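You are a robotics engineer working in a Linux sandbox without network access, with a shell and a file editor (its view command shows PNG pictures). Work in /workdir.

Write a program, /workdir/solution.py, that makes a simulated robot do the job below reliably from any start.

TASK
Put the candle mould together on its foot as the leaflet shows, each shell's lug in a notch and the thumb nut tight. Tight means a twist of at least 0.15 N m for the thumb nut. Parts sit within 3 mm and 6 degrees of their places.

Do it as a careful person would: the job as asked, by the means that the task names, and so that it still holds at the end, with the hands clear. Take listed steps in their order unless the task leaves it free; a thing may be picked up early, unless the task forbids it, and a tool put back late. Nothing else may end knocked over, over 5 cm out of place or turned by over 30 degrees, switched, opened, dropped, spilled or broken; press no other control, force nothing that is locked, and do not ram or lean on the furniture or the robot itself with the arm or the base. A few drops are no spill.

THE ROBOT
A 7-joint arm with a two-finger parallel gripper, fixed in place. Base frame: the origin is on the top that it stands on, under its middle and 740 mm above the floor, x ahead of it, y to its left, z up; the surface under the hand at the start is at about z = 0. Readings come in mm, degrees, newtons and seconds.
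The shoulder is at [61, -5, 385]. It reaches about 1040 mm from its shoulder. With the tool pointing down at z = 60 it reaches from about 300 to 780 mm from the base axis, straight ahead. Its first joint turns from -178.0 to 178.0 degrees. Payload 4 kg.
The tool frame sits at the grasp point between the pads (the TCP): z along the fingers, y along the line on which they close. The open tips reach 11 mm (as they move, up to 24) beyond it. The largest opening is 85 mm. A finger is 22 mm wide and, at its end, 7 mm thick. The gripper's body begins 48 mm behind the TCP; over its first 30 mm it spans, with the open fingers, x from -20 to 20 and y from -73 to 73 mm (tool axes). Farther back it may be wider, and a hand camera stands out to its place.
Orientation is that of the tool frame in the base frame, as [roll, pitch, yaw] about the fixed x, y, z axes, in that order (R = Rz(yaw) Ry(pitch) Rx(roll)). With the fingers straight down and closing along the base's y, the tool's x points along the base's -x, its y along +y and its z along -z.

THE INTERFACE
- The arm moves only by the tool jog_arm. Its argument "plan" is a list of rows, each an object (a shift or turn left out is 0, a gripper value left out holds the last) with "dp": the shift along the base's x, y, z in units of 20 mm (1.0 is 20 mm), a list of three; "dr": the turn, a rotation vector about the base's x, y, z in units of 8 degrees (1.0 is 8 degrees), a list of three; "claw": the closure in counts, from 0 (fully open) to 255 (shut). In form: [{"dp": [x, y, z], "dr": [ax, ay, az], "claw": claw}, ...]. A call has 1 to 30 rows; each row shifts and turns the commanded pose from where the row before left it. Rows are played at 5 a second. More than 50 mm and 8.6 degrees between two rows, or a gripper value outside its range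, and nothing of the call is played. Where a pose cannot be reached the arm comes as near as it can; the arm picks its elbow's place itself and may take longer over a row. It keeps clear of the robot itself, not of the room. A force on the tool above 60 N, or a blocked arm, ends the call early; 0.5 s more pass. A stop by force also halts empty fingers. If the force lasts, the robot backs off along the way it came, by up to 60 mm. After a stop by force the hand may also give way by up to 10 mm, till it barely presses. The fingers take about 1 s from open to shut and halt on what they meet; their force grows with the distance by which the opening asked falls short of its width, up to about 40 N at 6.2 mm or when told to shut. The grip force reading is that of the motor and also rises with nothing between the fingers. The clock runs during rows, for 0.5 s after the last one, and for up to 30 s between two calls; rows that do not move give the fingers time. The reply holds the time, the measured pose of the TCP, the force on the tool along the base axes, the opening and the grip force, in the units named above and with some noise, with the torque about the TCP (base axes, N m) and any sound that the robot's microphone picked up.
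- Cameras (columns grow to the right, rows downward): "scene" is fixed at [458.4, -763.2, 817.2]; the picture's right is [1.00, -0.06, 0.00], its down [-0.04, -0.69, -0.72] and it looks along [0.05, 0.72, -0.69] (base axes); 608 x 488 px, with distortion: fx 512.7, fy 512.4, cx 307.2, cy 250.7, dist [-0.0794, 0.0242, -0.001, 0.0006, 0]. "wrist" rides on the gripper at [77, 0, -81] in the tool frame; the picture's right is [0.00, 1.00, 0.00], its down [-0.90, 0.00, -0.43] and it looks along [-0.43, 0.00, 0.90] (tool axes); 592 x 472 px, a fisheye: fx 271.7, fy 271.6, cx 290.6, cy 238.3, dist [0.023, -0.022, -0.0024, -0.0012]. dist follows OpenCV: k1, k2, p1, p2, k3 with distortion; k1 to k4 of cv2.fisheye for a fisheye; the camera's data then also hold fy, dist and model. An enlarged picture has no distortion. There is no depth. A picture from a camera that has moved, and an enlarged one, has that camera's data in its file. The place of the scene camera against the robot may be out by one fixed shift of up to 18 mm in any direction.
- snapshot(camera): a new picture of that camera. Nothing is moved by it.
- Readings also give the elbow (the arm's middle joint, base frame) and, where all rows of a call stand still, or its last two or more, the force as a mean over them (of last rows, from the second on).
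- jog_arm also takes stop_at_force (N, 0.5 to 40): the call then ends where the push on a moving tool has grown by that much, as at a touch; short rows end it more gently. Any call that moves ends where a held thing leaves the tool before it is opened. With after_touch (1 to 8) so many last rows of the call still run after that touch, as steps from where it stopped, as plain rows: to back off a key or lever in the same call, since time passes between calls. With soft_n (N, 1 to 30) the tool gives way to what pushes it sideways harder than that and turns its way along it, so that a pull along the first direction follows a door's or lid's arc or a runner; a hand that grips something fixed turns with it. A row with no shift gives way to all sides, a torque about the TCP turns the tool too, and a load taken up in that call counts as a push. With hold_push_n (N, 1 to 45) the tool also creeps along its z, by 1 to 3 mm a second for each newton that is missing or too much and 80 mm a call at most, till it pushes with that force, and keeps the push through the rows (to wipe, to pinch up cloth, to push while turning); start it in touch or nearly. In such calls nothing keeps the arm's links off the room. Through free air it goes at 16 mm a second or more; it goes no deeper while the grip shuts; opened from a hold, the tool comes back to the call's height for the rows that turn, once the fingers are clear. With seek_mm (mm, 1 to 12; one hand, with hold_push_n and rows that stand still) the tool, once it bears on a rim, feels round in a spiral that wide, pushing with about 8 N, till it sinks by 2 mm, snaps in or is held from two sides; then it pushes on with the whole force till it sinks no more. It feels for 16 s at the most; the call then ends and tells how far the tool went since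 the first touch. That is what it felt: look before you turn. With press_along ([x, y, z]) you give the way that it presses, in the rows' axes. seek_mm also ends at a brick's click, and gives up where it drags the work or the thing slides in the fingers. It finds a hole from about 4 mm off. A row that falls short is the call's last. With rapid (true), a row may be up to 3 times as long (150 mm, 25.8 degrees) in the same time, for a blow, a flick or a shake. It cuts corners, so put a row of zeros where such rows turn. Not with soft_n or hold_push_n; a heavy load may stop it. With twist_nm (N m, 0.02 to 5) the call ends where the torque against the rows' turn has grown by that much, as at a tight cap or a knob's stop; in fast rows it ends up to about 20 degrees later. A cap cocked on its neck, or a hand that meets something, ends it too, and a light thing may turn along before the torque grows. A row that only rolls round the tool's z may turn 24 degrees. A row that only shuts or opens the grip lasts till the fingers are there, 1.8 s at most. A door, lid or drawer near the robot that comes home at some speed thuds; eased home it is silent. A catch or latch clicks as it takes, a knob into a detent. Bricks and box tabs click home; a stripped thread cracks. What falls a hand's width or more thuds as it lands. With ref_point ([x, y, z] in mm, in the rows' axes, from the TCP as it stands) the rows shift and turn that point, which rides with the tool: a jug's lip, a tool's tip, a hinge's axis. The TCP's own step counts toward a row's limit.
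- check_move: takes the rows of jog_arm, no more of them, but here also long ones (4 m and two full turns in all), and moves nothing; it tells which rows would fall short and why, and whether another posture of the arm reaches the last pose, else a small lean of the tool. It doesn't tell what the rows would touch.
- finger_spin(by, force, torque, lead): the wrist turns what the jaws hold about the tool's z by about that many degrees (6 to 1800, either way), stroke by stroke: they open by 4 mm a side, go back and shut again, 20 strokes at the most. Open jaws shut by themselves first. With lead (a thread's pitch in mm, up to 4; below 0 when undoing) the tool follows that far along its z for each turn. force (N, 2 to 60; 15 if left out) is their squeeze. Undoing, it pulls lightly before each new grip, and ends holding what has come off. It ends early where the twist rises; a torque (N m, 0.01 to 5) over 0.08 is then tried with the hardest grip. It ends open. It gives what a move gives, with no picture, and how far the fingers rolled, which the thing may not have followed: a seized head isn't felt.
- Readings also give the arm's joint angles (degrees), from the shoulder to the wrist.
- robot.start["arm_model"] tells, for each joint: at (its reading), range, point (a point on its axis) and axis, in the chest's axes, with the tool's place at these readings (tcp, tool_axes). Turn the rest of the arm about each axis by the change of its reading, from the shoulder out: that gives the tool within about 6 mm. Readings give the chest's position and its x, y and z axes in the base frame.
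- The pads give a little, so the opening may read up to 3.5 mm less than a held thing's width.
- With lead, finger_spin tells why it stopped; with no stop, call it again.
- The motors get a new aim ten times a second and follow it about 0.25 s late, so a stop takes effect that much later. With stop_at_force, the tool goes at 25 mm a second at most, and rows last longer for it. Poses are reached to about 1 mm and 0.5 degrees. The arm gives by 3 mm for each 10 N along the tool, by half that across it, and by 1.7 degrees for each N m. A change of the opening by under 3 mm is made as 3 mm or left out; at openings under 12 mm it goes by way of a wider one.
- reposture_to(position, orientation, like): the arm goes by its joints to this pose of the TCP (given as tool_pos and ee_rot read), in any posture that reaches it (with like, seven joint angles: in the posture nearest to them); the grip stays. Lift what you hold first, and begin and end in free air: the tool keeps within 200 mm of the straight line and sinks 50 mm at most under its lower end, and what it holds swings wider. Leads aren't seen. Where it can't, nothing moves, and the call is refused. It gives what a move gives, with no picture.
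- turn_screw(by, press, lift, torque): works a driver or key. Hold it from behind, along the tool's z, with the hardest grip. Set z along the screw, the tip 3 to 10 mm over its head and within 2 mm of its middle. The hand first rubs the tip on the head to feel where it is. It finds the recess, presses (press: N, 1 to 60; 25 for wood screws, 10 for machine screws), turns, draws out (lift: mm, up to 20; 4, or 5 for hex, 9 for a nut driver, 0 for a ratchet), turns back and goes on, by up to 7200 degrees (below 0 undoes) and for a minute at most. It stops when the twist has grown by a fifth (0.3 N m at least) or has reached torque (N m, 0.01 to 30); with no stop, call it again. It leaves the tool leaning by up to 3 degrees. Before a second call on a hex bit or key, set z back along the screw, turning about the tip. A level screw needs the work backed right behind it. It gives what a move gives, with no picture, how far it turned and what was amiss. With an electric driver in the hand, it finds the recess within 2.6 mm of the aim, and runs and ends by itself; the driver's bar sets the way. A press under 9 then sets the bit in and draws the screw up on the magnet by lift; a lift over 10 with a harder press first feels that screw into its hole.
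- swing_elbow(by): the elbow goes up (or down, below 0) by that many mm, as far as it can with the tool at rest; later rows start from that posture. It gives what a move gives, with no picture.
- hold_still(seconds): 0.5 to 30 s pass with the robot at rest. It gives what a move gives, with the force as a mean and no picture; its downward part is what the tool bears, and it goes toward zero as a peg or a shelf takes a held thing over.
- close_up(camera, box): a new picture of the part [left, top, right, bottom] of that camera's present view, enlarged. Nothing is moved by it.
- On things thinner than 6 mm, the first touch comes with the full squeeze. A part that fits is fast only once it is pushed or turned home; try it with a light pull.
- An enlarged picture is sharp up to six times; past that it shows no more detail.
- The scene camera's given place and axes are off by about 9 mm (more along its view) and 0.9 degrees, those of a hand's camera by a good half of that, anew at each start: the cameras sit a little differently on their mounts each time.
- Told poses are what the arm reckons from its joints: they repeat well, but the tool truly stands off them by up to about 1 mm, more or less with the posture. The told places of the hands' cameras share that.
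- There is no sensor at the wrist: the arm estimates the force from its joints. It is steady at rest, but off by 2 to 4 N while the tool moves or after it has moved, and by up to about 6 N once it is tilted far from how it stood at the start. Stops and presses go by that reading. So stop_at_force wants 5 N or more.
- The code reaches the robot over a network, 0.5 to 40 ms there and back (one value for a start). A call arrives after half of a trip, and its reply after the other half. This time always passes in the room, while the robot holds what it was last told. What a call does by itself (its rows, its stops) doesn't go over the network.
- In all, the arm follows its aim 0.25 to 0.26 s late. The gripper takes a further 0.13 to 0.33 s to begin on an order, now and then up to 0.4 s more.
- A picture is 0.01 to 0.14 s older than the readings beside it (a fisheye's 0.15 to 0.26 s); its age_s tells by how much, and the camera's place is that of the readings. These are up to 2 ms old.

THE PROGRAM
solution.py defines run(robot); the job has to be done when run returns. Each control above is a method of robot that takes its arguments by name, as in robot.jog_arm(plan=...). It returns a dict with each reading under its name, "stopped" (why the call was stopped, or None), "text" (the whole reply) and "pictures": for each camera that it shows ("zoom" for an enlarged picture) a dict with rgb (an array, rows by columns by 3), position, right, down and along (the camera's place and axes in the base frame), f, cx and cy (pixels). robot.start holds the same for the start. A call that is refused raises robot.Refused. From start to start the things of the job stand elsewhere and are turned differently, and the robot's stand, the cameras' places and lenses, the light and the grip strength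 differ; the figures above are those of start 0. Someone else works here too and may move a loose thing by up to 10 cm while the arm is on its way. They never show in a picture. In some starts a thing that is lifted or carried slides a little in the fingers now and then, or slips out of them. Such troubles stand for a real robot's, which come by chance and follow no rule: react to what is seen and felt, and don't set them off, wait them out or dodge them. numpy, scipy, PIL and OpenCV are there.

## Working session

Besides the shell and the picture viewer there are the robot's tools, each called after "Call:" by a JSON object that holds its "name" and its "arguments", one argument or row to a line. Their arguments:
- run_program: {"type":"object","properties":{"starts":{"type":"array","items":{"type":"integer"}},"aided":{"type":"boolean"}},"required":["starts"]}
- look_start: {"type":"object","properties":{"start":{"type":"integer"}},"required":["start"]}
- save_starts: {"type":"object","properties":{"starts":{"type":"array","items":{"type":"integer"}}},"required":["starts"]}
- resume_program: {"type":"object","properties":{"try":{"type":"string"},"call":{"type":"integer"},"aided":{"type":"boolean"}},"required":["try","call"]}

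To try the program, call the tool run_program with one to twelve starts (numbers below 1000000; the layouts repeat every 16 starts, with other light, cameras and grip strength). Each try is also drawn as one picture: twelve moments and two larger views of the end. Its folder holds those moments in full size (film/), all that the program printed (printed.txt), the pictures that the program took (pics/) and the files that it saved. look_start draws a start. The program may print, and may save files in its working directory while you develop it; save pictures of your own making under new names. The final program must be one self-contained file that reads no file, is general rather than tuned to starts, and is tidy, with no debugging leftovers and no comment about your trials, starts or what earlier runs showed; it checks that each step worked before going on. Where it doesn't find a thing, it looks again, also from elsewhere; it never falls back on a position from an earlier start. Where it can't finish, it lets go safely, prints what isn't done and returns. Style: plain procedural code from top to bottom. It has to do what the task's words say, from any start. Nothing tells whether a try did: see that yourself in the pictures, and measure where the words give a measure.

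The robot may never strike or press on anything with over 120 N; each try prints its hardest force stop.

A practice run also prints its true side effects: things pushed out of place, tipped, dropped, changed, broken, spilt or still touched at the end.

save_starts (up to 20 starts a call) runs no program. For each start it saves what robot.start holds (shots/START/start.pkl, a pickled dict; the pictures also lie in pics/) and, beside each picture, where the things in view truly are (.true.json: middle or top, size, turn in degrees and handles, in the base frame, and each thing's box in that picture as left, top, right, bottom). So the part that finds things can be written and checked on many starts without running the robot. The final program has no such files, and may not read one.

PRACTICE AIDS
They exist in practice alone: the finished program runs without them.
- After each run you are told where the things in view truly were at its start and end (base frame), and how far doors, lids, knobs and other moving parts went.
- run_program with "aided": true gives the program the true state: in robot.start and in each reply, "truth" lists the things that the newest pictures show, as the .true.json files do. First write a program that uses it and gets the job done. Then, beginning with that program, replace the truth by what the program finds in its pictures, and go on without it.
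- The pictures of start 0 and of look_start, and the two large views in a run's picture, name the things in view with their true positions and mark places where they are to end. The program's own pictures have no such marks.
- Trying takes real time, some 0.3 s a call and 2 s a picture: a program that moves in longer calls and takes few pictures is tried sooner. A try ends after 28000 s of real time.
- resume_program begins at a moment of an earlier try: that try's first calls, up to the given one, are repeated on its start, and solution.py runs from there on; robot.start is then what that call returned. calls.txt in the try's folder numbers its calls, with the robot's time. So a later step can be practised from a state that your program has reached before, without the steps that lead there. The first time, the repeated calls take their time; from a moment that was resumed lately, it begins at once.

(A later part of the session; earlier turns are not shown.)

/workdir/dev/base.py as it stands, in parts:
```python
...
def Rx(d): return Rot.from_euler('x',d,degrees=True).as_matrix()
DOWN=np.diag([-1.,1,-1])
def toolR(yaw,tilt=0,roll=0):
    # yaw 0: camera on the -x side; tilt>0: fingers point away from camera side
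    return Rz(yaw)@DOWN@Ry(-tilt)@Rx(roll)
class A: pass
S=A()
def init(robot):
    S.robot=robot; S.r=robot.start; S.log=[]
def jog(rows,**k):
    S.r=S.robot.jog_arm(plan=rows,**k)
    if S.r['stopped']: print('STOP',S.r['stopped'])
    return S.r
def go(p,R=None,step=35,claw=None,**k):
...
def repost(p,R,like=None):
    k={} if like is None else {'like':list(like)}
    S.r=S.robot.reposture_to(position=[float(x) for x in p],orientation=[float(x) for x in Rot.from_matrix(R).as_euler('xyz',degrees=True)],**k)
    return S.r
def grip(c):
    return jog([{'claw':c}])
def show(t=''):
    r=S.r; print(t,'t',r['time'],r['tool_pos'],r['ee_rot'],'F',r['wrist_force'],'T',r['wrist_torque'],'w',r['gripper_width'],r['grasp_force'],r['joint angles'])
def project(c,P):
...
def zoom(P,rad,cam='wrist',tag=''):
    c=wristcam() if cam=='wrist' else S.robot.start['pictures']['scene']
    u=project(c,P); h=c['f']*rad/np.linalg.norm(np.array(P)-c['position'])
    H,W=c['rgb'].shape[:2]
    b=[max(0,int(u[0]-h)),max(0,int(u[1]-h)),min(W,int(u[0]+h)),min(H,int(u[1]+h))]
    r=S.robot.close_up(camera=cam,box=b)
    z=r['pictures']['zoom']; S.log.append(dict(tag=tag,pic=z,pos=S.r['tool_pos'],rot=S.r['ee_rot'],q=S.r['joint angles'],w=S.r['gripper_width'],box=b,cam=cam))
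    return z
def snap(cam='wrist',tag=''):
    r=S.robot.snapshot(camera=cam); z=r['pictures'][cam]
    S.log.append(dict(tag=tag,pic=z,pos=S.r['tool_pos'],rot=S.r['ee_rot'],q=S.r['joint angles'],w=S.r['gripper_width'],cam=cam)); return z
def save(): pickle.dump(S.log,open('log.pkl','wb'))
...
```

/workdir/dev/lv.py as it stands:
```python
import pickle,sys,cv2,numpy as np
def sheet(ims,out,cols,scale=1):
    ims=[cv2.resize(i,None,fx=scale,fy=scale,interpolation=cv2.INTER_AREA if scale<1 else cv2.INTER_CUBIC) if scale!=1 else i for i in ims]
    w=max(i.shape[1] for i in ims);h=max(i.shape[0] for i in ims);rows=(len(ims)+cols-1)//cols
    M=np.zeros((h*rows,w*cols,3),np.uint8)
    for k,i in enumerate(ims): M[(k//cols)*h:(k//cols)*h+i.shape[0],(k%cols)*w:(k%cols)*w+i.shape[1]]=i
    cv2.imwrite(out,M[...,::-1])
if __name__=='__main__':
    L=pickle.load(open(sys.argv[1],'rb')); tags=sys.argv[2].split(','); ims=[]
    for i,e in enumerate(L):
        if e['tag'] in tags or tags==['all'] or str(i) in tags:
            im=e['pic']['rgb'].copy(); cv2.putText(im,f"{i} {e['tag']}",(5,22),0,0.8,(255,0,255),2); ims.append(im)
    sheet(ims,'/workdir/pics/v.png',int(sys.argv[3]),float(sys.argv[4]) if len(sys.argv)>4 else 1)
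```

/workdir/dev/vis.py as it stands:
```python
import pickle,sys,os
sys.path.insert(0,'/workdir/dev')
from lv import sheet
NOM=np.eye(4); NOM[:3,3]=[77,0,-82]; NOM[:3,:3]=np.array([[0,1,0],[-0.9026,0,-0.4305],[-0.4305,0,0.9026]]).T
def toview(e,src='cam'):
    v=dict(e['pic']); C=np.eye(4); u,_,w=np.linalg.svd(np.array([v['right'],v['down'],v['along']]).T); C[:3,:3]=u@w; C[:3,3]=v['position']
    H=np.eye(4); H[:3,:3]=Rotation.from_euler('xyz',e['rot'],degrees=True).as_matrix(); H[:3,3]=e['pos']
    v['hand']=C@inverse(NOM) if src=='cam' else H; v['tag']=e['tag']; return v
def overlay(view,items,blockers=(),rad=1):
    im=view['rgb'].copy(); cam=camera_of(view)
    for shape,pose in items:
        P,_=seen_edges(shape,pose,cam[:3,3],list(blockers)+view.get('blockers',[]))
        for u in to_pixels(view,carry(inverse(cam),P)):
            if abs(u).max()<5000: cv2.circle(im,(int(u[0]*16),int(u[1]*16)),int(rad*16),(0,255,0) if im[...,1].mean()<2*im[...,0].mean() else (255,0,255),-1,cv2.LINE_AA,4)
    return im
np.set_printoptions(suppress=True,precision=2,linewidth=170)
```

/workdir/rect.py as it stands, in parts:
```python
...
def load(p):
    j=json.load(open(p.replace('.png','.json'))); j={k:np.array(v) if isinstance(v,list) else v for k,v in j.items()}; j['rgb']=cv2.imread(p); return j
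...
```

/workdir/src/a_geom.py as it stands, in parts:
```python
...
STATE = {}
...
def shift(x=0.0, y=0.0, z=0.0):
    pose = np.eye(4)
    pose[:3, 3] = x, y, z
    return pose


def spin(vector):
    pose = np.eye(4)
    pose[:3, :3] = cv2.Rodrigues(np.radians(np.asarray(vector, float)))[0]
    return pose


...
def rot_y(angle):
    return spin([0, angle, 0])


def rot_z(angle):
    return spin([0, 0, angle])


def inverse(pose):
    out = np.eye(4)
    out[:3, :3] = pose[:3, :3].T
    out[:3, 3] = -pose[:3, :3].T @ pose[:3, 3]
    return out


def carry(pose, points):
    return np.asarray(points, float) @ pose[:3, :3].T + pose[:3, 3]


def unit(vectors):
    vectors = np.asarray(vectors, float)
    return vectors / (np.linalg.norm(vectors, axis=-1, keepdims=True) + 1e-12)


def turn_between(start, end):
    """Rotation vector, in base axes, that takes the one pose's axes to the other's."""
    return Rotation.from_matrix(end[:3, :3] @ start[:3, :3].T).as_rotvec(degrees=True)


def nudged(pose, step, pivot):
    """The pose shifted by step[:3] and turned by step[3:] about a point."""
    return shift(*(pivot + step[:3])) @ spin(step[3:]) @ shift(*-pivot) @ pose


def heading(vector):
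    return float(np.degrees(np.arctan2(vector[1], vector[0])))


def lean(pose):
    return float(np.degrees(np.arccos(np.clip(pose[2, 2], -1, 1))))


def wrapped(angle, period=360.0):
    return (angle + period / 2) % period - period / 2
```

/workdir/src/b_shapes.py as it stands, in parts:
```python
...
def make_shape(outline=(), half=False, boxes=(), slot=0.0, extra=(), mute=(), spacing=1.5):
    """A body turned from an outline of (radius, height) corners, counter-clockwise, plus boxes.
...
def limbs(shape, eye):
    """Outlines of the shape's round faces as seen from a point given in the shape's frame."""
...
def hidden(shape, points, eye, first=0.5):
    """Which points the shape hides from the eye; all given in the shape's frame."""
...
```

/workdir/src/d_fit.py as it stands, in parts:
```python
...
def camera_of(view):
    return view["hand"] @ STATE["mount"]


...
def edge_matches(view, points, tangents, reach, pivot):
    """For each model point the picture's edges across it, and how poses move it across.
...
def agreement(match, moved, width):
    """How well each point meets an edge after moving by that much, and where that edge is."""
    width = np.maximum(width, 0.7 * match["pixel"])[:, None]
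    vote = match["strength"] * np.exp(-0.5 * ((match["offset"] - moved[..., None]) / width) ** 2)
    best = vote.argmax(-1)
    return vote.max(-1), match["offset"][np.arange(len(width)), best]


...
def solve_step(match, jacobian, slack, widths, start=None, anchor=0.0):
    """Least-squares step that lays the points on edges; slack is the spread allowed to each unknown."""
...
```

View /workdir/pics/v.png

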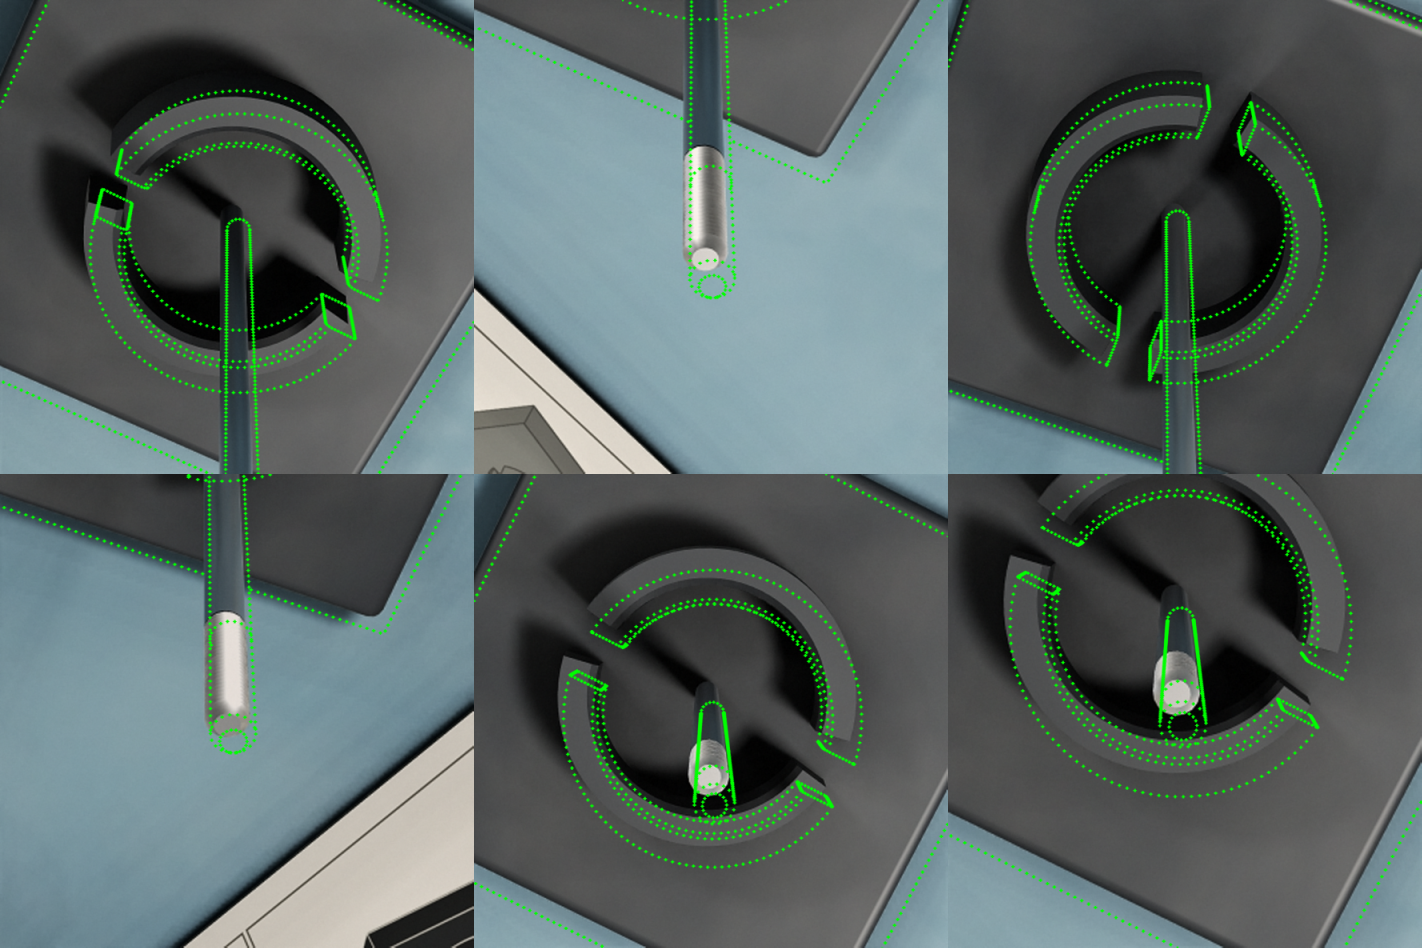

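```bash
cd /workdir; cat >> dev/vis.py <<'E'
def geofit(build,par,free,poses,groups,mount_free=True,slack=(5,5,5,.01,.01,3),widths=(4,3,2,1.5,1,.7,.5,.3,.2,.15,.12),geo_from=3,verbose=True):
    "build(par)->shape ; groups: list of view lists, one pose each"
    par=dict(par); poses=list(poses)
    for it,w in enumerate(widths):
        sh=build(par); n=len(poses); rows=[]; ms=[]
        pert=[]
        for k in free:
            p2=dict(par); p2[k]+=1e-4; pert.append(build(p2))
        for gi,(pose,views) in enumerate(zip(poses,groups)):
            pivot=carry(pose,sh['middle'])
            for v in views:
                eye=camera_of(v)[:3,3]; loc=carry(inverse(pose),eye)
                E=np.vstack([sh['edges']]+limbs(sh,loc)); D=[]
                for s2 in pert:
                    E2=np.vstack([s2['edges']]+limbs(s2,loc))
                    D.append((E2[:,:3]-E[:,:3])/1e-4 if len(E2)==len(E) else np.zeros((len(E),3)))
                D=np.array(D).reshape(len(pert),len(E),3); D[np.abs(D).max(2)>20]=0
                ok=~hidden(sh,E[:,:3]+.2*E[:,6:9],loc)
                for o,pl in v.get('blockers',[]): ok&=~hidden(o,carry(inverse(pl)@pose,E[:,:3]),carry(inverse(pl),eye),1.0)
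                E=E[ok]; D=D[:,ok]
                m=edge_matches(v,carry(pose,E[:,:3]),E[:,3:6]@pose[:3,:3].T,max(2.5*w,.8),pivot)
                if m is None: continue
                kp=m.pop('keep'); J=np.zeros((kp.sum(),6*n+6+len(free))); J[:,6*gi:6*gi+6]=m['by_pose']; J[:,6*n:6*n+6]=m['by_mount']
                J[:,6*n+6:]=np.einsum('knj,nj->nk',D[:,kp]@pose[:3,:3].T,m['by_pose'][:,:3])
                rows.append(J); ms.append(m)
        M={k:np.concatenate([m[k] for m in ms]) for k in ms[0]}; J=np.vstack(rows)
        sl=list(slack)*n+([5]*3+[.6]*3 if mount_free else [1e-4]*6)+[1 if it>=geo_from else 1e-4]*len(free)
        st=solve_step(M,J,sl,[w]*6)
        for gi in range(n): poses[gi]=nudged(poses[gi],st[6*gi:6*gi+6],carry(poses[gi],sh['middle']))
        STATE['mount']=STATE['mount']@shift(*st[6*n:6*n+3])@spin(st[6*n+3:6*n+6])
        for k,d in zip(free,st[6*n+6:]): par[k]+=d
        sc=agreement(M,J@st,.2)[0].mean()
    if verbose:
        D=inverse(NOM)@STATE['mount']
        print('score %.3f'%sc,'mount',STATE['mount'][:3,3],turn_between(np.eye(4),D),{k:round(float(par[k]),2) for k in free})
        for p in poses: print('  pose',p[:3,3],'yaw %.2f lean %.2f'%(heading(p[:3,0]),lean(p)))
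    return par,poses
E
cat > dev/m1.py <<'E'
for f in ('src/a_geom.py','src/b_shapes.py','src/d_fit.py','dev/vis.py'): exec(open('/workdir/'+f).read())
L=pickle.load(open('runs/005_start9/log.pkl','rb'))
def foot(p):
    return make_shape([(0,p['h']-1),(p['ro'],p['h']-1),(p['ro'],p['h']),(p['ro'],p['t']),(p['rc'],p['t']),(p['ri'],p['tc']),(p['ri'],p['h']),(p['rr'],p['h']),(p['rr'],p['th']),(p['rr'],p['zc']),(p['rt'],p['zt']),(0,p['zt'])],slot=p['s'],mute=(1,),boxes=[((-p['w'],-p['w'],0),(p['w'],p['w'],p['h']))])
par=dict(h=12,ro=31,t=30,rc=25,ri=24,tc=29,rr=2.5,th=142,zc=160.5,rt=1.5,zt=162,s=5,w=57.5)
for src in ('tool','cam'):
    V=[toview(e,src) for e in L if e['tag'] in('socket','tip')]
    STATE['mount']=NOM.copy(); pose=shift(366,-87,0)@rot_z(-117)
    p,(pose,)=geofit(foot,par,[k for k in par if k!='zt'],[pose],[V],widths=(5,4,3,2,1.5,1,.7,.5,.5,.3,.3,.2,.2))
    pickle.dump(STATE['mount'],open(f'dev/mount9_{src}.pkl','wb'))
    m0=STATE['mount'].copy()
    for i in range(6):
        _,(q,)=geofit(foot,p,[],[pose],[V[2*i:2*i+2]],mount_free=False,slack=(5,5,.001,.001,.001,3),widths=(.5,.3,.2),verbose=False); print(q[:3,3]-pose[:3,3])
sheet([overlay(V[i],[(foot(p),pose)],rad=1.2) for i in (0,1,4,6,7,8)],'pics/v.png',3,0.9)
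E
time python3 dev/m1.py
```

```text
score 0.555 mount [ 73.8   -1.88 -82.8 ] [-0.08  0.39 -0.49] {'h': 10.97, 'ro': 30.86, 't': 30.06, 'rc': 24.8, 'ri': 23.5, 'tc': 28.25, 'rr': 2.49, 'th': 141.41, 'zc': 160.57, 'rt': 1.56, 's': 4.2, 'w': 56.93}
  pose [365.54 -86.54   1.1 ] yaw -116.15 lean 0.06
[ 0.64 -0.25 -0.  ]
[ 0.26 -0.14 -0.  ]
[ 0.02  0.12 -0.  ]
[-0.08  0.05 -0.  ]
[-0.05 -0.1   0.  ]
[-0.02  0.09 -0.  ]
score 0.617 mount [ 75.47  -0.07 -82.56] [-0.4   0.03  0.28] {'h': 13.16, 'ro': 30.79, 't': 31.66, 'rc': 24.76, 'ri': 23.4, 'tc': 30.09, 'rr': 2.48, 'th': 141.48, 'zc': 160.52, 'rt': 1.5, 's': 4.18, 'w': 56.74}
  pose [365.26 -88.09   0.86] yaw -117.14 lean 0.08
[ 0.23 -0.13 -0.  ]
[0.15 0.11 0.  ]
[-0.08 -0.   -0.  ]
[-0.03  0.04  0.  ]
[-0.02  0.02  0.  ]
[-0.15 -0.11 -0.  ]
real	0m23.191s
user	0m25.133s
sys	0m1.036s
```

View /workdir/pics/v.png

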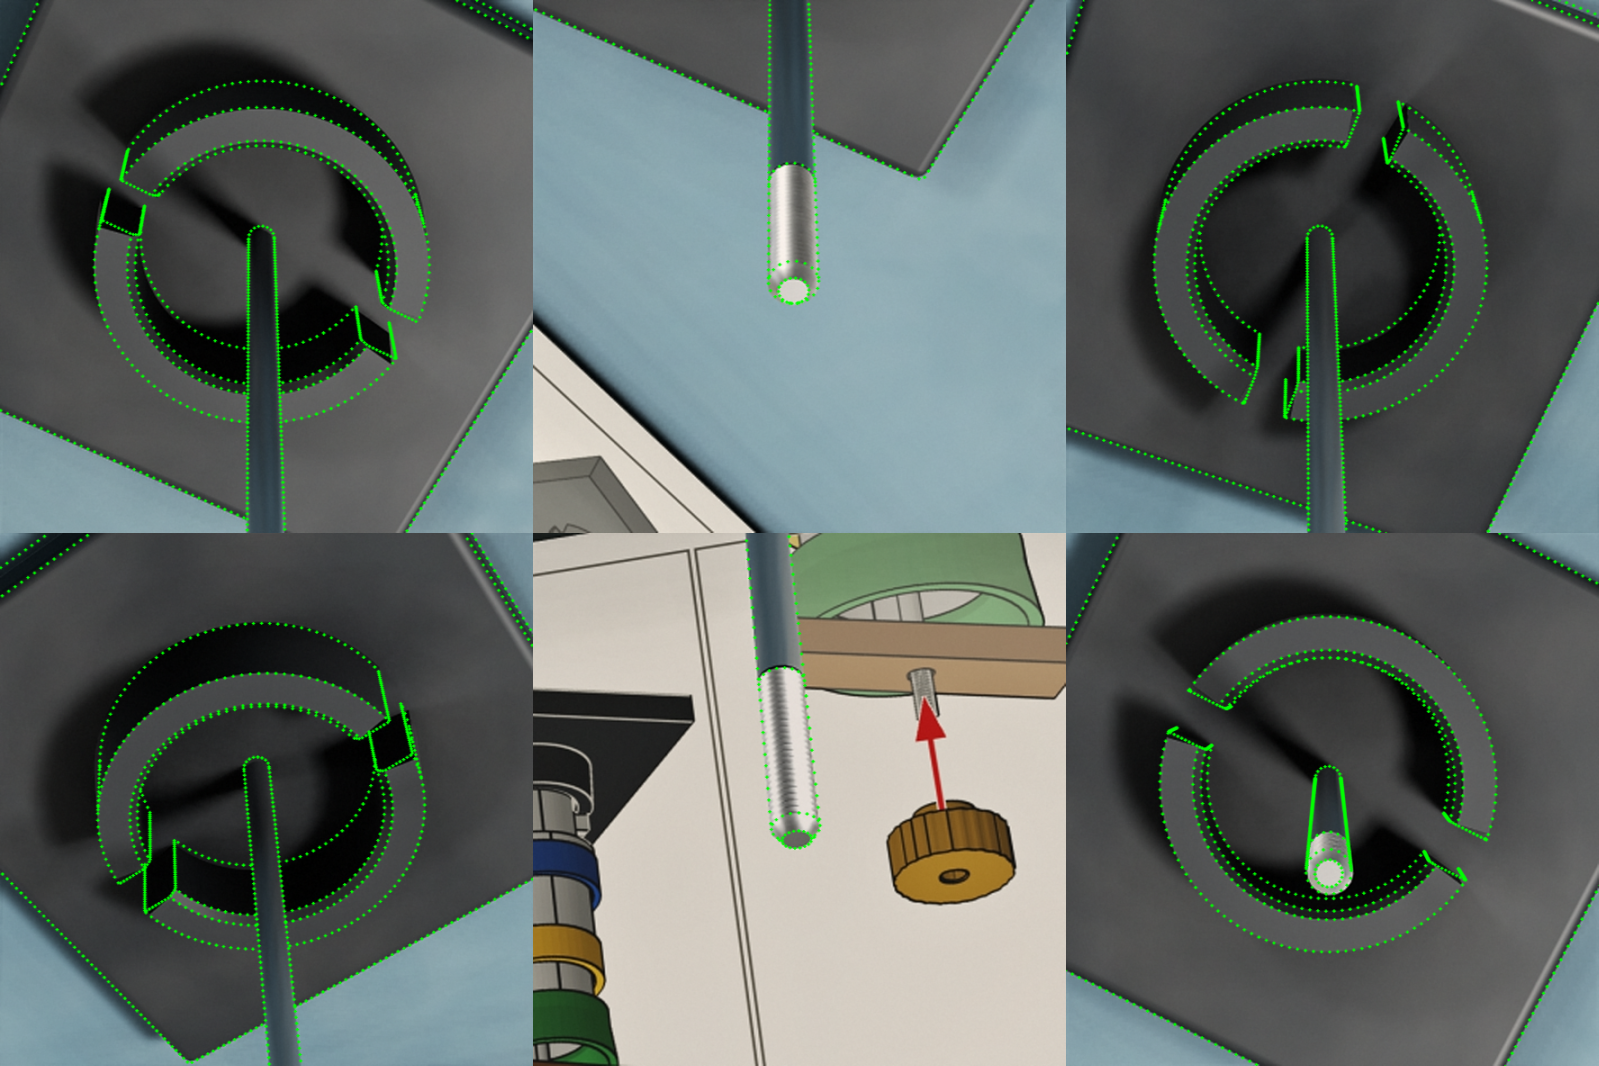

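```bash
cd /workdir; cat > src/e_arm.py <<'E'

# ---------------------------------------------------------------- the arm's kinematics

UPPER_ARM, FOREARM, WRIST_TO_TCP = 420.8, 314.4, 309.4
DOWN = np.diag([-1.0, 1.0, -1.0, 1.0])


def batch_spin(axis, angles):
    cross = np.cross(np.eye(3), axis)
    angles = np.radians(angles)[:, None, None]
    return np.eye(3) + np.sin(angles) * cross + (1 - np.cos(angles)) * (cross @ cross)


def forward(joints):
    """Tool poses, joint places and joint axes for rows of joint angles."""
    arm = STATE["arm"]
    joints = np.atleast_2d(joints)
    turn, origin = np.eye(3)[None], arm["chest"][None]
    places, axes = [], []
    for k in range(7):
        place = origin + turn @ arm["point"][k]
        places.append(np.broadcast_to(place, (len(joints), 3)))
        turn = turn @ batch_spin(arm["axis"][k], joints[:, k] - arm["at"][k])
        axes.append(turn @ arm["axis"][k])
        origin = place - turn @ arm["point"][k]
    poses = np.tile(np.eye(4), (len(joints), 1, 1))
    poses[:, :3, :3] = turn @ arm["tool_axes"].T
    poses[:, :3, 3] = origin + turn @ arm["tcp"]
    return poses, np.stack(places, 1), np.stack(axes, 1)


def read_arm(start):
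    arm = {key: np.array(value, float) for key, value in start["arm_model"].items()}
    arm["axis"] = unit(arm["axis"])
    arm["tool_axes"] = Rotation.from_matrix(arm["tool_axes"]).as_matrix()
    arm["chest"] = np.array(start["chest position"], float)
    STATE["arm"] = arm
    poses, places, _ = forward(np.zeros(7))
    arm["shoulder"] = np.r_[places[0, 0, :2], places[0, 1, 2]]
    arm["rest"] = poses[0, :3, :3]


def follow(joints, targets, rounds=3):
    """Joint angles near the given ones that reach the targets with joint 3 kept; NaN where none do."""
    joints = np.array(joints, float)
    moving = [0, 1, 3, 4, 5, 6]
    for step in range(rounds + 1):
        poses, places, axes = forward(joints)
        twist = np.cross(poses[:, :3, :3], targets[:, :3, :3], axis=1).sum(2) / 2
        miss = np.c_[targets[:, :3, 3] - poses[:, :3, 3], 300 * twist]
        if step < rounds:
            rates = np.concatenate([np.cross(axes, poses[:, None, :3, 3] - places), 300 * axes], 2)[:, moving]
            change = np.linalg.solve(rates @ rates.transpose(0, 2, 1) + 25 * np.eye(6), rates @ miss[..., None])
            joints[:, moving] += np.clip(np.degrees(change[..., 0]), -25, 25)
    joints[np.linalg.norm(miss, axis=1) > 1.0] = np.nan
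    return joints


def joint_room(joints):
    """Degrees left to the nearest end of a joint's range; negative where out of reach."""
    limits = STATE["arm"]["range"] + np.array([[0, 0]] * 3 + [[8, 3]] + [[0, 0]] * 3)
    return np.nan_to_num(np.minimum(joints - limits[:, 0], limits[:, 1] - joints).min(-1), nan=-99.0)


def postures(targets, swings=(0, -35, 35, -70, 70)):
    """All elbow-up postures for each target: the target's index and the joint angles."""
    arm = STATE["arm"]
    index, swing, flip = (a.ravel() for a in np.meshgrid(np.arange(len(targets)), swings, (1, -1), indexing="ij"))
    goal = targets[index]
    wrist = goal[:, :3, 3] - WRIST_TO_TCP * goal[:, :3, 2] - arm["shoulder"]
    cosine = ((wrist ** 2).sum(1) - UPPER_ARM ** 2 - FOREARM ** 2) / (2 * UPPER_ARM * FOREARM)
    elbow = np.arccos(np.clip(cosine, -0.9, 0.995))
    out, up = FOREARM * np.sin(elbow), UPPER_ARM + FOREARM * np.cos(elbow)
    ahead, aside = out * np.cos(np.radians(swing)), -out * np.sin(np.radians(swing))
    lift = np.arccos(np.clip(wrist[:, 2] / np.hypot(ahead, up), -1, 1)) - np.arctan2(ahead, up)
    base = np.arctan2(wrist[:, 1], wrist[:, 0]) - np.arctan2(aside, ahead * np.cos(lift) + up * np.sin(lift))
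    joints = np.c_[np.degrees(base), np.degrees(lift), swing, np.degrees(elbow), np.zeros((len(index), 3))]
    left = arm["rest"] @ forward(joints)[0][:, :3, :3].transpose(0, 2, 1) @ goal[:, :3, :3] @ arm["rest"].T
    joints[:, 4] = -np.degrees(np.arctan2(flip * left[:, 1, 2], flip * left[:, 0, 2]))
    joints[:, 5] = flip * np.degrees(np.arccos(np.clip(left[:, 2, 2], -1, 1)))
    joints[:, 6] = -np.degrees(np.arctan2(flip * left[:, 2, 1], -flip * left[:, 2, 0]))
    joints = wrapped(joints)
    near = joint_room(joints) > -6
    joints = follow(joints[near], goal[near])
    good = joint_room(joints) > 0
    return index[near][good], joints[good]

E
cat > dev/e2.py <<'E'
def rp(H,pref=None):
    i,q=postures(H[None]); cur=np.array(S.r['joint angles'])
    cost=np.abs(q[:,2])*.5+np.abs(q-cur).sum(1)*.1+np.maximum(0,15-joint_room(q))*10+(q[:,5]<0)*30
    for k in np.argsort(cost)[:3]:
        try:
            t0=S.r['time']; repost(H[:3,3],H[:3,:3],q[k]); print('rp',q[k].round(1),np.round(S.r['joint angles']-q[k],1),'dt',round(S.r['time']-t0,1),np.round(S.r['tool_pos']-H[:3,3],1)); return True
        except S.robot.Refused as e: print('refused',e)
    print('no posture'); return False
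def run(robot):
    init(robot); read_arm(robot.start); np.set_printoptions(suppress=True)
    go([357,-409,400])
    c=robot.start['pictures']['scene']; P=c['position']+520*unit(c['along']+.25*c['down']-.1*c['right']); a=unit(P-c['position']); print(P)
    z=unit(np.cross(np.cross(a,[0.7,0,-1]),a))
    for nm,x,y in (('y',np.cross(a,z),a),('x',a,np.cross(z,a)),('-x',-a,np.cross(z,-a))):
        H=np.eye(4); H[:3,:3]=np.array([x,y,z]).T; H[:3,3]=P+z*40
        if not rp(H): continue
        jog([{'claw':0}]*4); show()
        zoom(P-z*60,190,'scene',nm+'far'); zoom(P,85,'scene',nm)
        if nm=='x':
            for cl in (60,120,180,220,255):
                grip(cl); jog([{}]); show(str(cl)); zoom(P,85,'scene',nm+str(cl)); snap('wrist','w%d'%cl)
            grip(0)
    for xy,yaw in (((300,150),-150),((300,-150),150),((180,-280),100),((180,280),-100),((20,-330),80),((360,0),170)):
        H=shift(*xy,330)@rot_z(yaw)@DOWN@rot_y(-15)
        if rp(H): jog([{}]*2); snap('wrist','ped')
    save()
E
cat src/a_geom.py src/e_arm.py dev/base.py dev/e2.py > solution.py; python3 - <<'E'
exec(open('/workdir/solution.py').read())
import time
d=pickle.load(open('/workdir/shots/9/start.pkl','rb')); read_arm(d)
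H=forward(d['joint angles'])[0]; np.set_printoptions(suppress=True,precision=1); print(postures(H))
t=time.time(); i,q=postures(np.repeat(H,500,0)); print(time.time()-t,len(i))
E
```

```text
(array([0, 0, 0, 0, 0, 0, 0, 0, 0]), array([[ -54.1,   32.6,    0. ,   84.7,    0. ,   62.8, -125.8],
       [ -74.5,   37.4,  -35. ,   83.8,   22.4,   66. , -143.9],
       [ -74.5,   37.3,  -35. ,   83.8, -157.6,  -65.9,   36. ],
       [ -33. ,   35.3,   35. ,   85.7,  -21.3,   65.9, -108. ],
       [ -32.9,   35.3,   35. ,   85.6,  158.7,  -65.9,   71.9],
       [ -88.3,   51.5,  -70. ,   83.2,   48.6,   78.9, -163.4],
       [ -88.3,   51.5,  -70. ,   83.3, -131.5,  -78.9,   16.5],
       [ -17.3,   47.4,   70. ,   86.3,  -45. ,   78. ,  -89.1],
       [ -17.2,   47.5,   70. ,   86.2,  135. ,  -78.1,   90.8]]))
0.13466238975524902 4500
```

Call:
{"name": "run_program", "arguments": {
  "starts": [9],
  "aided": true
}}

```text
start 9: the program crashed; ended at 45 s after 34 calls; force stops 0; side effects: none; picture: runs/007_start9/film.png
truly, at the start (base frame, mm): mould foot middle [366.0, -87.0, 81.0], turned -117.0 degrees; seal plug middle [635.0, 65.0, 14.0], turned -177.0 degrees; mould shell middle [506.0, 185.0, 60.0], turned -112.0 degrees; mould shell middle [320.0, 114.0, 55.0], turned 57.0 degrees; wide blue band middle [259.0, -223.0, 7.0], turned 33.0 degrees; narrow yellow band middle [134.0, -351.0, 12.0], turned 126.0 degrees; pouring collar middle [46.0, -272.0, 16.0], turned -135.0 degrees; wick bar middle [36.0, -393.0, 5.0], turned -88.0 degrees; thumb nut middle [635.0, 201.0, 8.0], turned -61.0 degrees; candle mould leaflet middle [508.0, -237.0, 133.0], turned -141.0 degrees; mould parts tray middle [117.0, -272.0, 5.0], turned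 -135.0 degrees
truly, at the end (base frame, mm): mould foot middle [366.0, -87.0, 81.0], turned -117.0 degrees; seal plug middle [635.0, 65.0, 14.0], turned -177.0 degrees; mould shell middle [506.0, 185.0, 60.0], turned -112.0 degrees; wide blue band middle [259.0, -223.0, 7.0], turned 33.0 degrees; narrow yellow band middle [134.0, -351.0, 12.0], turned 126.0 degrees; pouring collar middle [46.0, -272.0, 16.0], turned -135.0 degrees; wick bar middle [36.0, -393.0, 5.0], turned -88.0 degrees; thumb nut middle [635.0, 201.0, 8.0], turned -61.0 degrees; pink daisy t-shirt middle [713.0, 295.0, 32.0], its own corners (two of the hem, then the upper outer ends) [[661.0, 236.0, 1.0], [705.0, 293.0, 1.0], [818.0, 260.0, 1.0], [620.0, 311.0, 1.0]], the middle of its top edge [788.0, 339.0, 5.0], 21% lying open; shell tray middle [513.0, 124.0, 7.0], turned -135.0 degrees
[465.19973903 275.7827059  411.80281949]
rp [ 48.   26.4   0.  144.4 153.   73.4 110.5] [-0.6 -0.3 -0.7  0.1 -0.1 -0.2  0.5] dt 12.5 [-0.3 -0.2  0.4]
 t 15.2 [501.7, 290.3, 406.2] [-98.9, -16.2, -65.5] F [-1.1, 1.1, -0.5] T [0.0, -0.1, 0.0] w 85.1 0.1 [47.4, 26.1, -0.7, 144.5, 152.9, 73.2, 111.0]
rp [ 48.   26.4   0.  144.5 153.   73.4  20.5] [-1.4  0.2 -1.4  0.1  0.4  0.7  0.3] dt 5.3 [ 0.4 -0.3 -0.3]
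 t 21.9 [502.2, 290.4, 405.5] [-117.4, 71.7, -94.1] F [-1.4, 0.7, -1.4] T [0.22, 0.08, -0.01] w 85.1 0.2 [46.6, 26.6, -1.4, 144.6, 153.4, 74.1, 20.9]
60 t 23.8 [502.2, 290.4, 405.5] [-117.4, 71.7, -94.1] F [-1.6, 0.8, -1.3] T [0.21, 0.09, -0.04] w 65.1 0.0 [46.6, 26.6, -1.4, 144.6, 153.4, 74.1, 20.9]
120 t 25.8 [502.2, 290.4, 405.5] [-117.4, 71.7, -94.1] F [-1.5, 0.9, -1.5] T [0.22, 0.07, -0.04] w 45.1 0.0 [46.6, 26.6, -1.4, 144.6, 153.4, 74.1, 20.9]
180 t 27.9 [502.2, 290.4, 405.5] [-117.4, 71.7, -94.1] F [-1.5, 0.8, -1.3] T [0.21, 0.09, -0.04] w 25.3 0.0 [46.6, 26.6, -1.4, 144.6, 153.4, 74.1, 20.9]
220 t 29.9 [502.2, 290.4, 405.5] [-117.4, 71.7, -94.1] F [-1.5, 0.7, -1.5] T [0.22, 0.07, -0.02] w 11.2 0.0 [46.6, 26.6, -1.4, 144.6, 153.4, 74.1, 20.9]
255 t 31.8 [502.2, 290.4, 405.5] [-117.4, 71.7, -94.1] F [-1.5, 0.7, -1.3] T [0.21, 0.1, -0.03] w 0.0 23.1 [46.6, 26.7, -1.4, 144.6, 153.3, 74.1, 20.9]
rp [  48.    26.4    0.   144.4  153.    73.4 -159.5] [-3.3  0.1 -4.2 -0.  -0.6  0.8  1.9] dt 9.7 [-0.1 -0.  -0.2]
 t 44.8 [501.8, 290.6, 405.7] [117.8, -71.6, 85.4] F [-0.4, 0.8, -1.3] T [0.05, -0.02, -0.12] w 84.7 0.1 [44.7, 26.5, -4.2, 144.4, 152.4, 74.2, -157.6]
Traceback (most recent call last):
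  File "solution.py", line 260, in run
    H=shift(*xy,330)@rot_z(yaw)@DOWN@rot_y(-15)
      ~~~~~~~~~~~~~~~~~~~~~~~~~^~~~~
ValueError: matmul: Input operand 1 has a mismatch in its core dimension 0, with gufunc signature (n?,k),(k,m?)->(n?,m?) (size 3 is different from 4)
```

```bash
cd /workdir; sed -i 's/^DOWN=np.diag(\[-1.,1,-1\])/DOWN3=np.diag([-1.,1,-1])/; s/Rz(yaw)@DOWN@/Rz(yaw)@DOWN3@/' dev/base.py; cat src/a_geom.py src/e_arm.py dev/base.py dev/e2.py > solution.py
```

```text
(no output)
```

Call:
{"name": "run_program", "arguments": {
  "starts": [9],
  "aided": true
}}

```text
start 9: the program ran to its end; ended at 86 s after 52 calls; force stops 0; side effects: none; picture: runs/008_start9/film.png
truly, at the start (base frame, mm): mould foot middle [366.0, -87.0, 81.0], turned -117.0 degrees; seal plug middle [635.0, 65.0, 14.0], turned -177.0 degrees; mould shell middle [506.0, 185.0, 60.0], turned -112.0 degrees; mould shell middle [320.0, 114.0, 55.0], turned 57.0 degrees; wide blue band middle [259.0, -223.0, 7.0], turned 33.0 degrees; narrow yellow band middle [134.0, -351.0, 12.0], turned 126.0 degrees; pouring collar middle [46.0, -272.0, 16.0], turned -135.0 degrees; wick bar middle [36.0, -393.0, 5.0], turned -88.0 degrees; thumb nut middle [635.0, 201.0, 8.0], turned -61.0 degrees; candle mould leaflet middle [508.0, -237.0, 133.0], turned -141.0 degrees; mould parts tray middle [117.0, -272.0, 5.0], turned -135.0 degrees
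truly, at the end (base frame, mm): mould foot middle [366.0, -87.0, 81.0], turned -117.0 degrees; seal plug middle [635.0, 65.0, 14.0], turned -177.0 degrees; mould shell middle [506.0, 185.0, 60.0], turned -112.0 degrees; mould shell middle [320.0, 114.0, 55.0], turned 57.0 degrees; wide blue band middle [259.0, -223.0, 7.0], turned 33.0 degrees; narrow yellow band middle [134.0, -351.0, 12.0], turned 126.0 degrees; pouring collar middle [46.0, -272.0, 16.0], turned -135.0 degrees; wick bar middle [36.0, -393.0, 5.0], turned -88.0 degrees; thumb nut middle [635.0, 201.0, 8.0], turned -61.0 degrees; candle mould leaflet middle [508.0, -237.0, 133.0], turned -141.0 degrees; shell tray middle [513.0, 124.0, 7.0], turned -135.0 degrees
[465.19973903 275.7827059  411.80281949]
rp [ 48.   26.4   0.  144.4 153.   73.4 110.5] [-1.1 -0.1 -1.5 -0.1 -0.5  0.1  0.6] dt 12.5 [ 0.2  0.2 -0. ]
 t 15.2 [502.1, 290.7, 406.0] [-98.9, -15.9, -65.7] F [-0.9, 0.8, -0.8] T [0.06, -0.06, -0.03] w 85.1 0.1 [46.9, 26.3, -1.5, 144.4, 152.6, 73.5, 111.1]
rp [ 48.   26.4   0.  144.5 153.   73.4  20.5] [-0.8  0.  -0.9  0.  -0.1  0.3  0.3] dt 5.3 [-0.1 -0.2  0.1]
 t 21.9 [501.9, 290.4, 405.9] [-117.7, 71.7, -94.6] F [-1.2, 0.6, -1.4] T [0.17, 0.1, -0.09] w 85.1 0.2 [47.2, 26.4, -0.9, 144.5, 152.9, 73.7, 20.9]
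60 t 23.8 [501.9, 290.4, 405.9] [-117.7, 71.7, -94.6] F [-1.3, 0.8, -1.4] T [0.16, 0.09, -0.12] w 65.1 0.0 [47.2, 26.4, -0.9, 144.5, 152.9, 73.7, 20.9]
120 t 25.8 [501.8, 290.4, 405.8] [-117.7, 71.7, -94.6] F [-1.3, 0.6, -1.4] T [0.17, 0.08, -0.1] w 45.1 0.0 [47.2, 26.4, -0.9, 144.5, 152.9, 73.7, 20.9]
180 t 27.9 [501.9, 290.4, 405.8] [-117.7, 71.7, -94.6] F [-1.2, 0.6, -1.3] T [0.16, 0.1, -0.09] w 25.3 0.0 [47.2, 26.4, -0.9, 144.5, 152.9, 73.7, 20.9]
220 t 29.9 [501.9, 290.4, 405.8] [-117.7, 71.7, -94.6] F [-1.2, 0.6, -1.4] T [0.17, 0.09, -0.09] w 11.2 0.0 [47.2, 26.4, -0.9, 144.5, 152.9, 73.7, 20.9]
255 t 31.8 [501.9, 290.4, 405.8] [-117.7, 71.7, -94.6] F [-1.2, 0.6, -1.5] T [0.17, 0.08, -0.08] w 0.0 23.0 [47.2, 26.4, -0.9, 144.5, 152.9, 73.7, 20.9]
rp [  48.    26.4    0.   144.4  153.    73.4 -159.5] [-3.1  0.1 -4.5 -0.1 -1.4  0.9  2.3] dt 9.7 [-0.3 -0.2  0.1]
 t 45.0 [501.6, 290.3, 405.9] [117.5, -71.4, 85.4] F [0.0, 0.9, -0.6] T [0.25, -0.03, -0.09] w 84.7 0.1 [44.9, 26.5, -4.5, 144.3, 151.6, 74.3, -157.2]
rp [ 31.4  13.2   0.  108.6  -0.4  73.2  -1.2] [-1.5 -0.1 -1.7  0.2  0.2 -0.2 -0.5] dt 9.4 [-0.4 -0.2 -0.2]
rp [-31.7  13.2   0.  108.6   0.5  73.2   1.5] [ 1.3  0.1  1.8 -0.1 -0.5  0.1  0.7] dt 3.6 [ 0.1 -0.4 -0.4]
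rp [-69.7  15.6   0.  105.2  -2.8  74.   -9.2] [ 1.6  0.   2.4 -0.  -0.8  0.1  1. ] dt 2.3 [ 0.1 -0.4  0.1]
rp [ 69.3  15.6   0.  105.2   2.9  74.    9.5] [-2.7  0.2 -3.6 -0.2  0.9  0.1 -1.3] dt 6.7 [-0.2  0.3  0. ]
rp [-97.7  19.1   0.  100.1  -0.6  75.8  -2.1] [ 2.9 -0.1  3.7  0.2 -0.8 -0.1  1. ] dt 7.9 [ 0.1  0.4 -0.4]
rp [ -2.3  15.1   0.  105.9  -2.1  73.9  -6.9] [-1.4 -0.1 -1.7  0.1  0.4 -0.3 -0.7] dt 4.9 [-0.2  0.2  0. ]
```

```bash
cd /workdir; R=$(ls -d runs/* | tail -1); echo $R; cat > dev/m2.py <<'E'
for f in ('src/a_geom.py','src/b_shapes.py','src/d_fit.py','dev/vis.py'): exec(open('/workdir/'+f).read())
L=pickle.load(open(sys.argv[1]+'/log.pkl','rb'))
ims=[]
def rect(e,ax,rng,s,off=(0,0)):
    H=np.eye(4); H[:3,:3]=Rotation.from_euler('xyz',e['rot'],degrees=True).as_matrix(); H[:3,3]=e['pos']
    U,W=np.meshgrid(np.arange(rng[0],rng[1],1/s),np.arange(rng[2],rng[3],1/s)); P=np.zeros(U.shape+(3,)); P[...,ax]=U+off[0]; P[...,2]=W+off[1]
    p=e['pic']; d=carry(H,P)-p['position']; z=d@p['along']
    im=cv2.remap(p['rgb'],(d@p['right']/z*p['f']+p['cx']).astype('f4'),(d@p['down']/z*p['f']+p['cy']).astype('f4'),cv2.INTER_CUBIC)
    im=(255*(im/255.)**.6).astype('u1'); g=20 if s<4 else 10
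    for u in range(int(np.ceil(rng[0]/g))*g,rng[1],g): x=int((u-rng[0])*s); im[::3,x]=(255,0,0); cv2.putText(im,str(u),(x-8,10),0,.33,(0,0,255)) if u%(2*g)==0 else 0
    for u in range(int(np.ceil(rng[2]/g))*g,rng[3],g): x=int((u-rng[2])*s); im[x,::3]=(255,0,0); cv2.putText(im,str(u),(0,x),0,.35,(0,0,255))
    return im
D={e['tag']:e for e in L}
sheet([rect(D['yfar'],0,(-130,130,-280,40),2.4),rect(D['xfar'],1,(-130,130,-280,40),2.4),rect(D['-xfar'],1,(-130,130,-280,40),2.4)],'pics/v.png',3)
sheet([rect(D['y'],0,(-70,70,-95,35),4.4)]+[rect(D[k],1,(-70,70,-95,35),4.4) for k in ('x','x60','x120','x180','x255')],'pics/v2.png',3)
E
python3 dev/m2.py $R
```

```text
runs/008_start9
```

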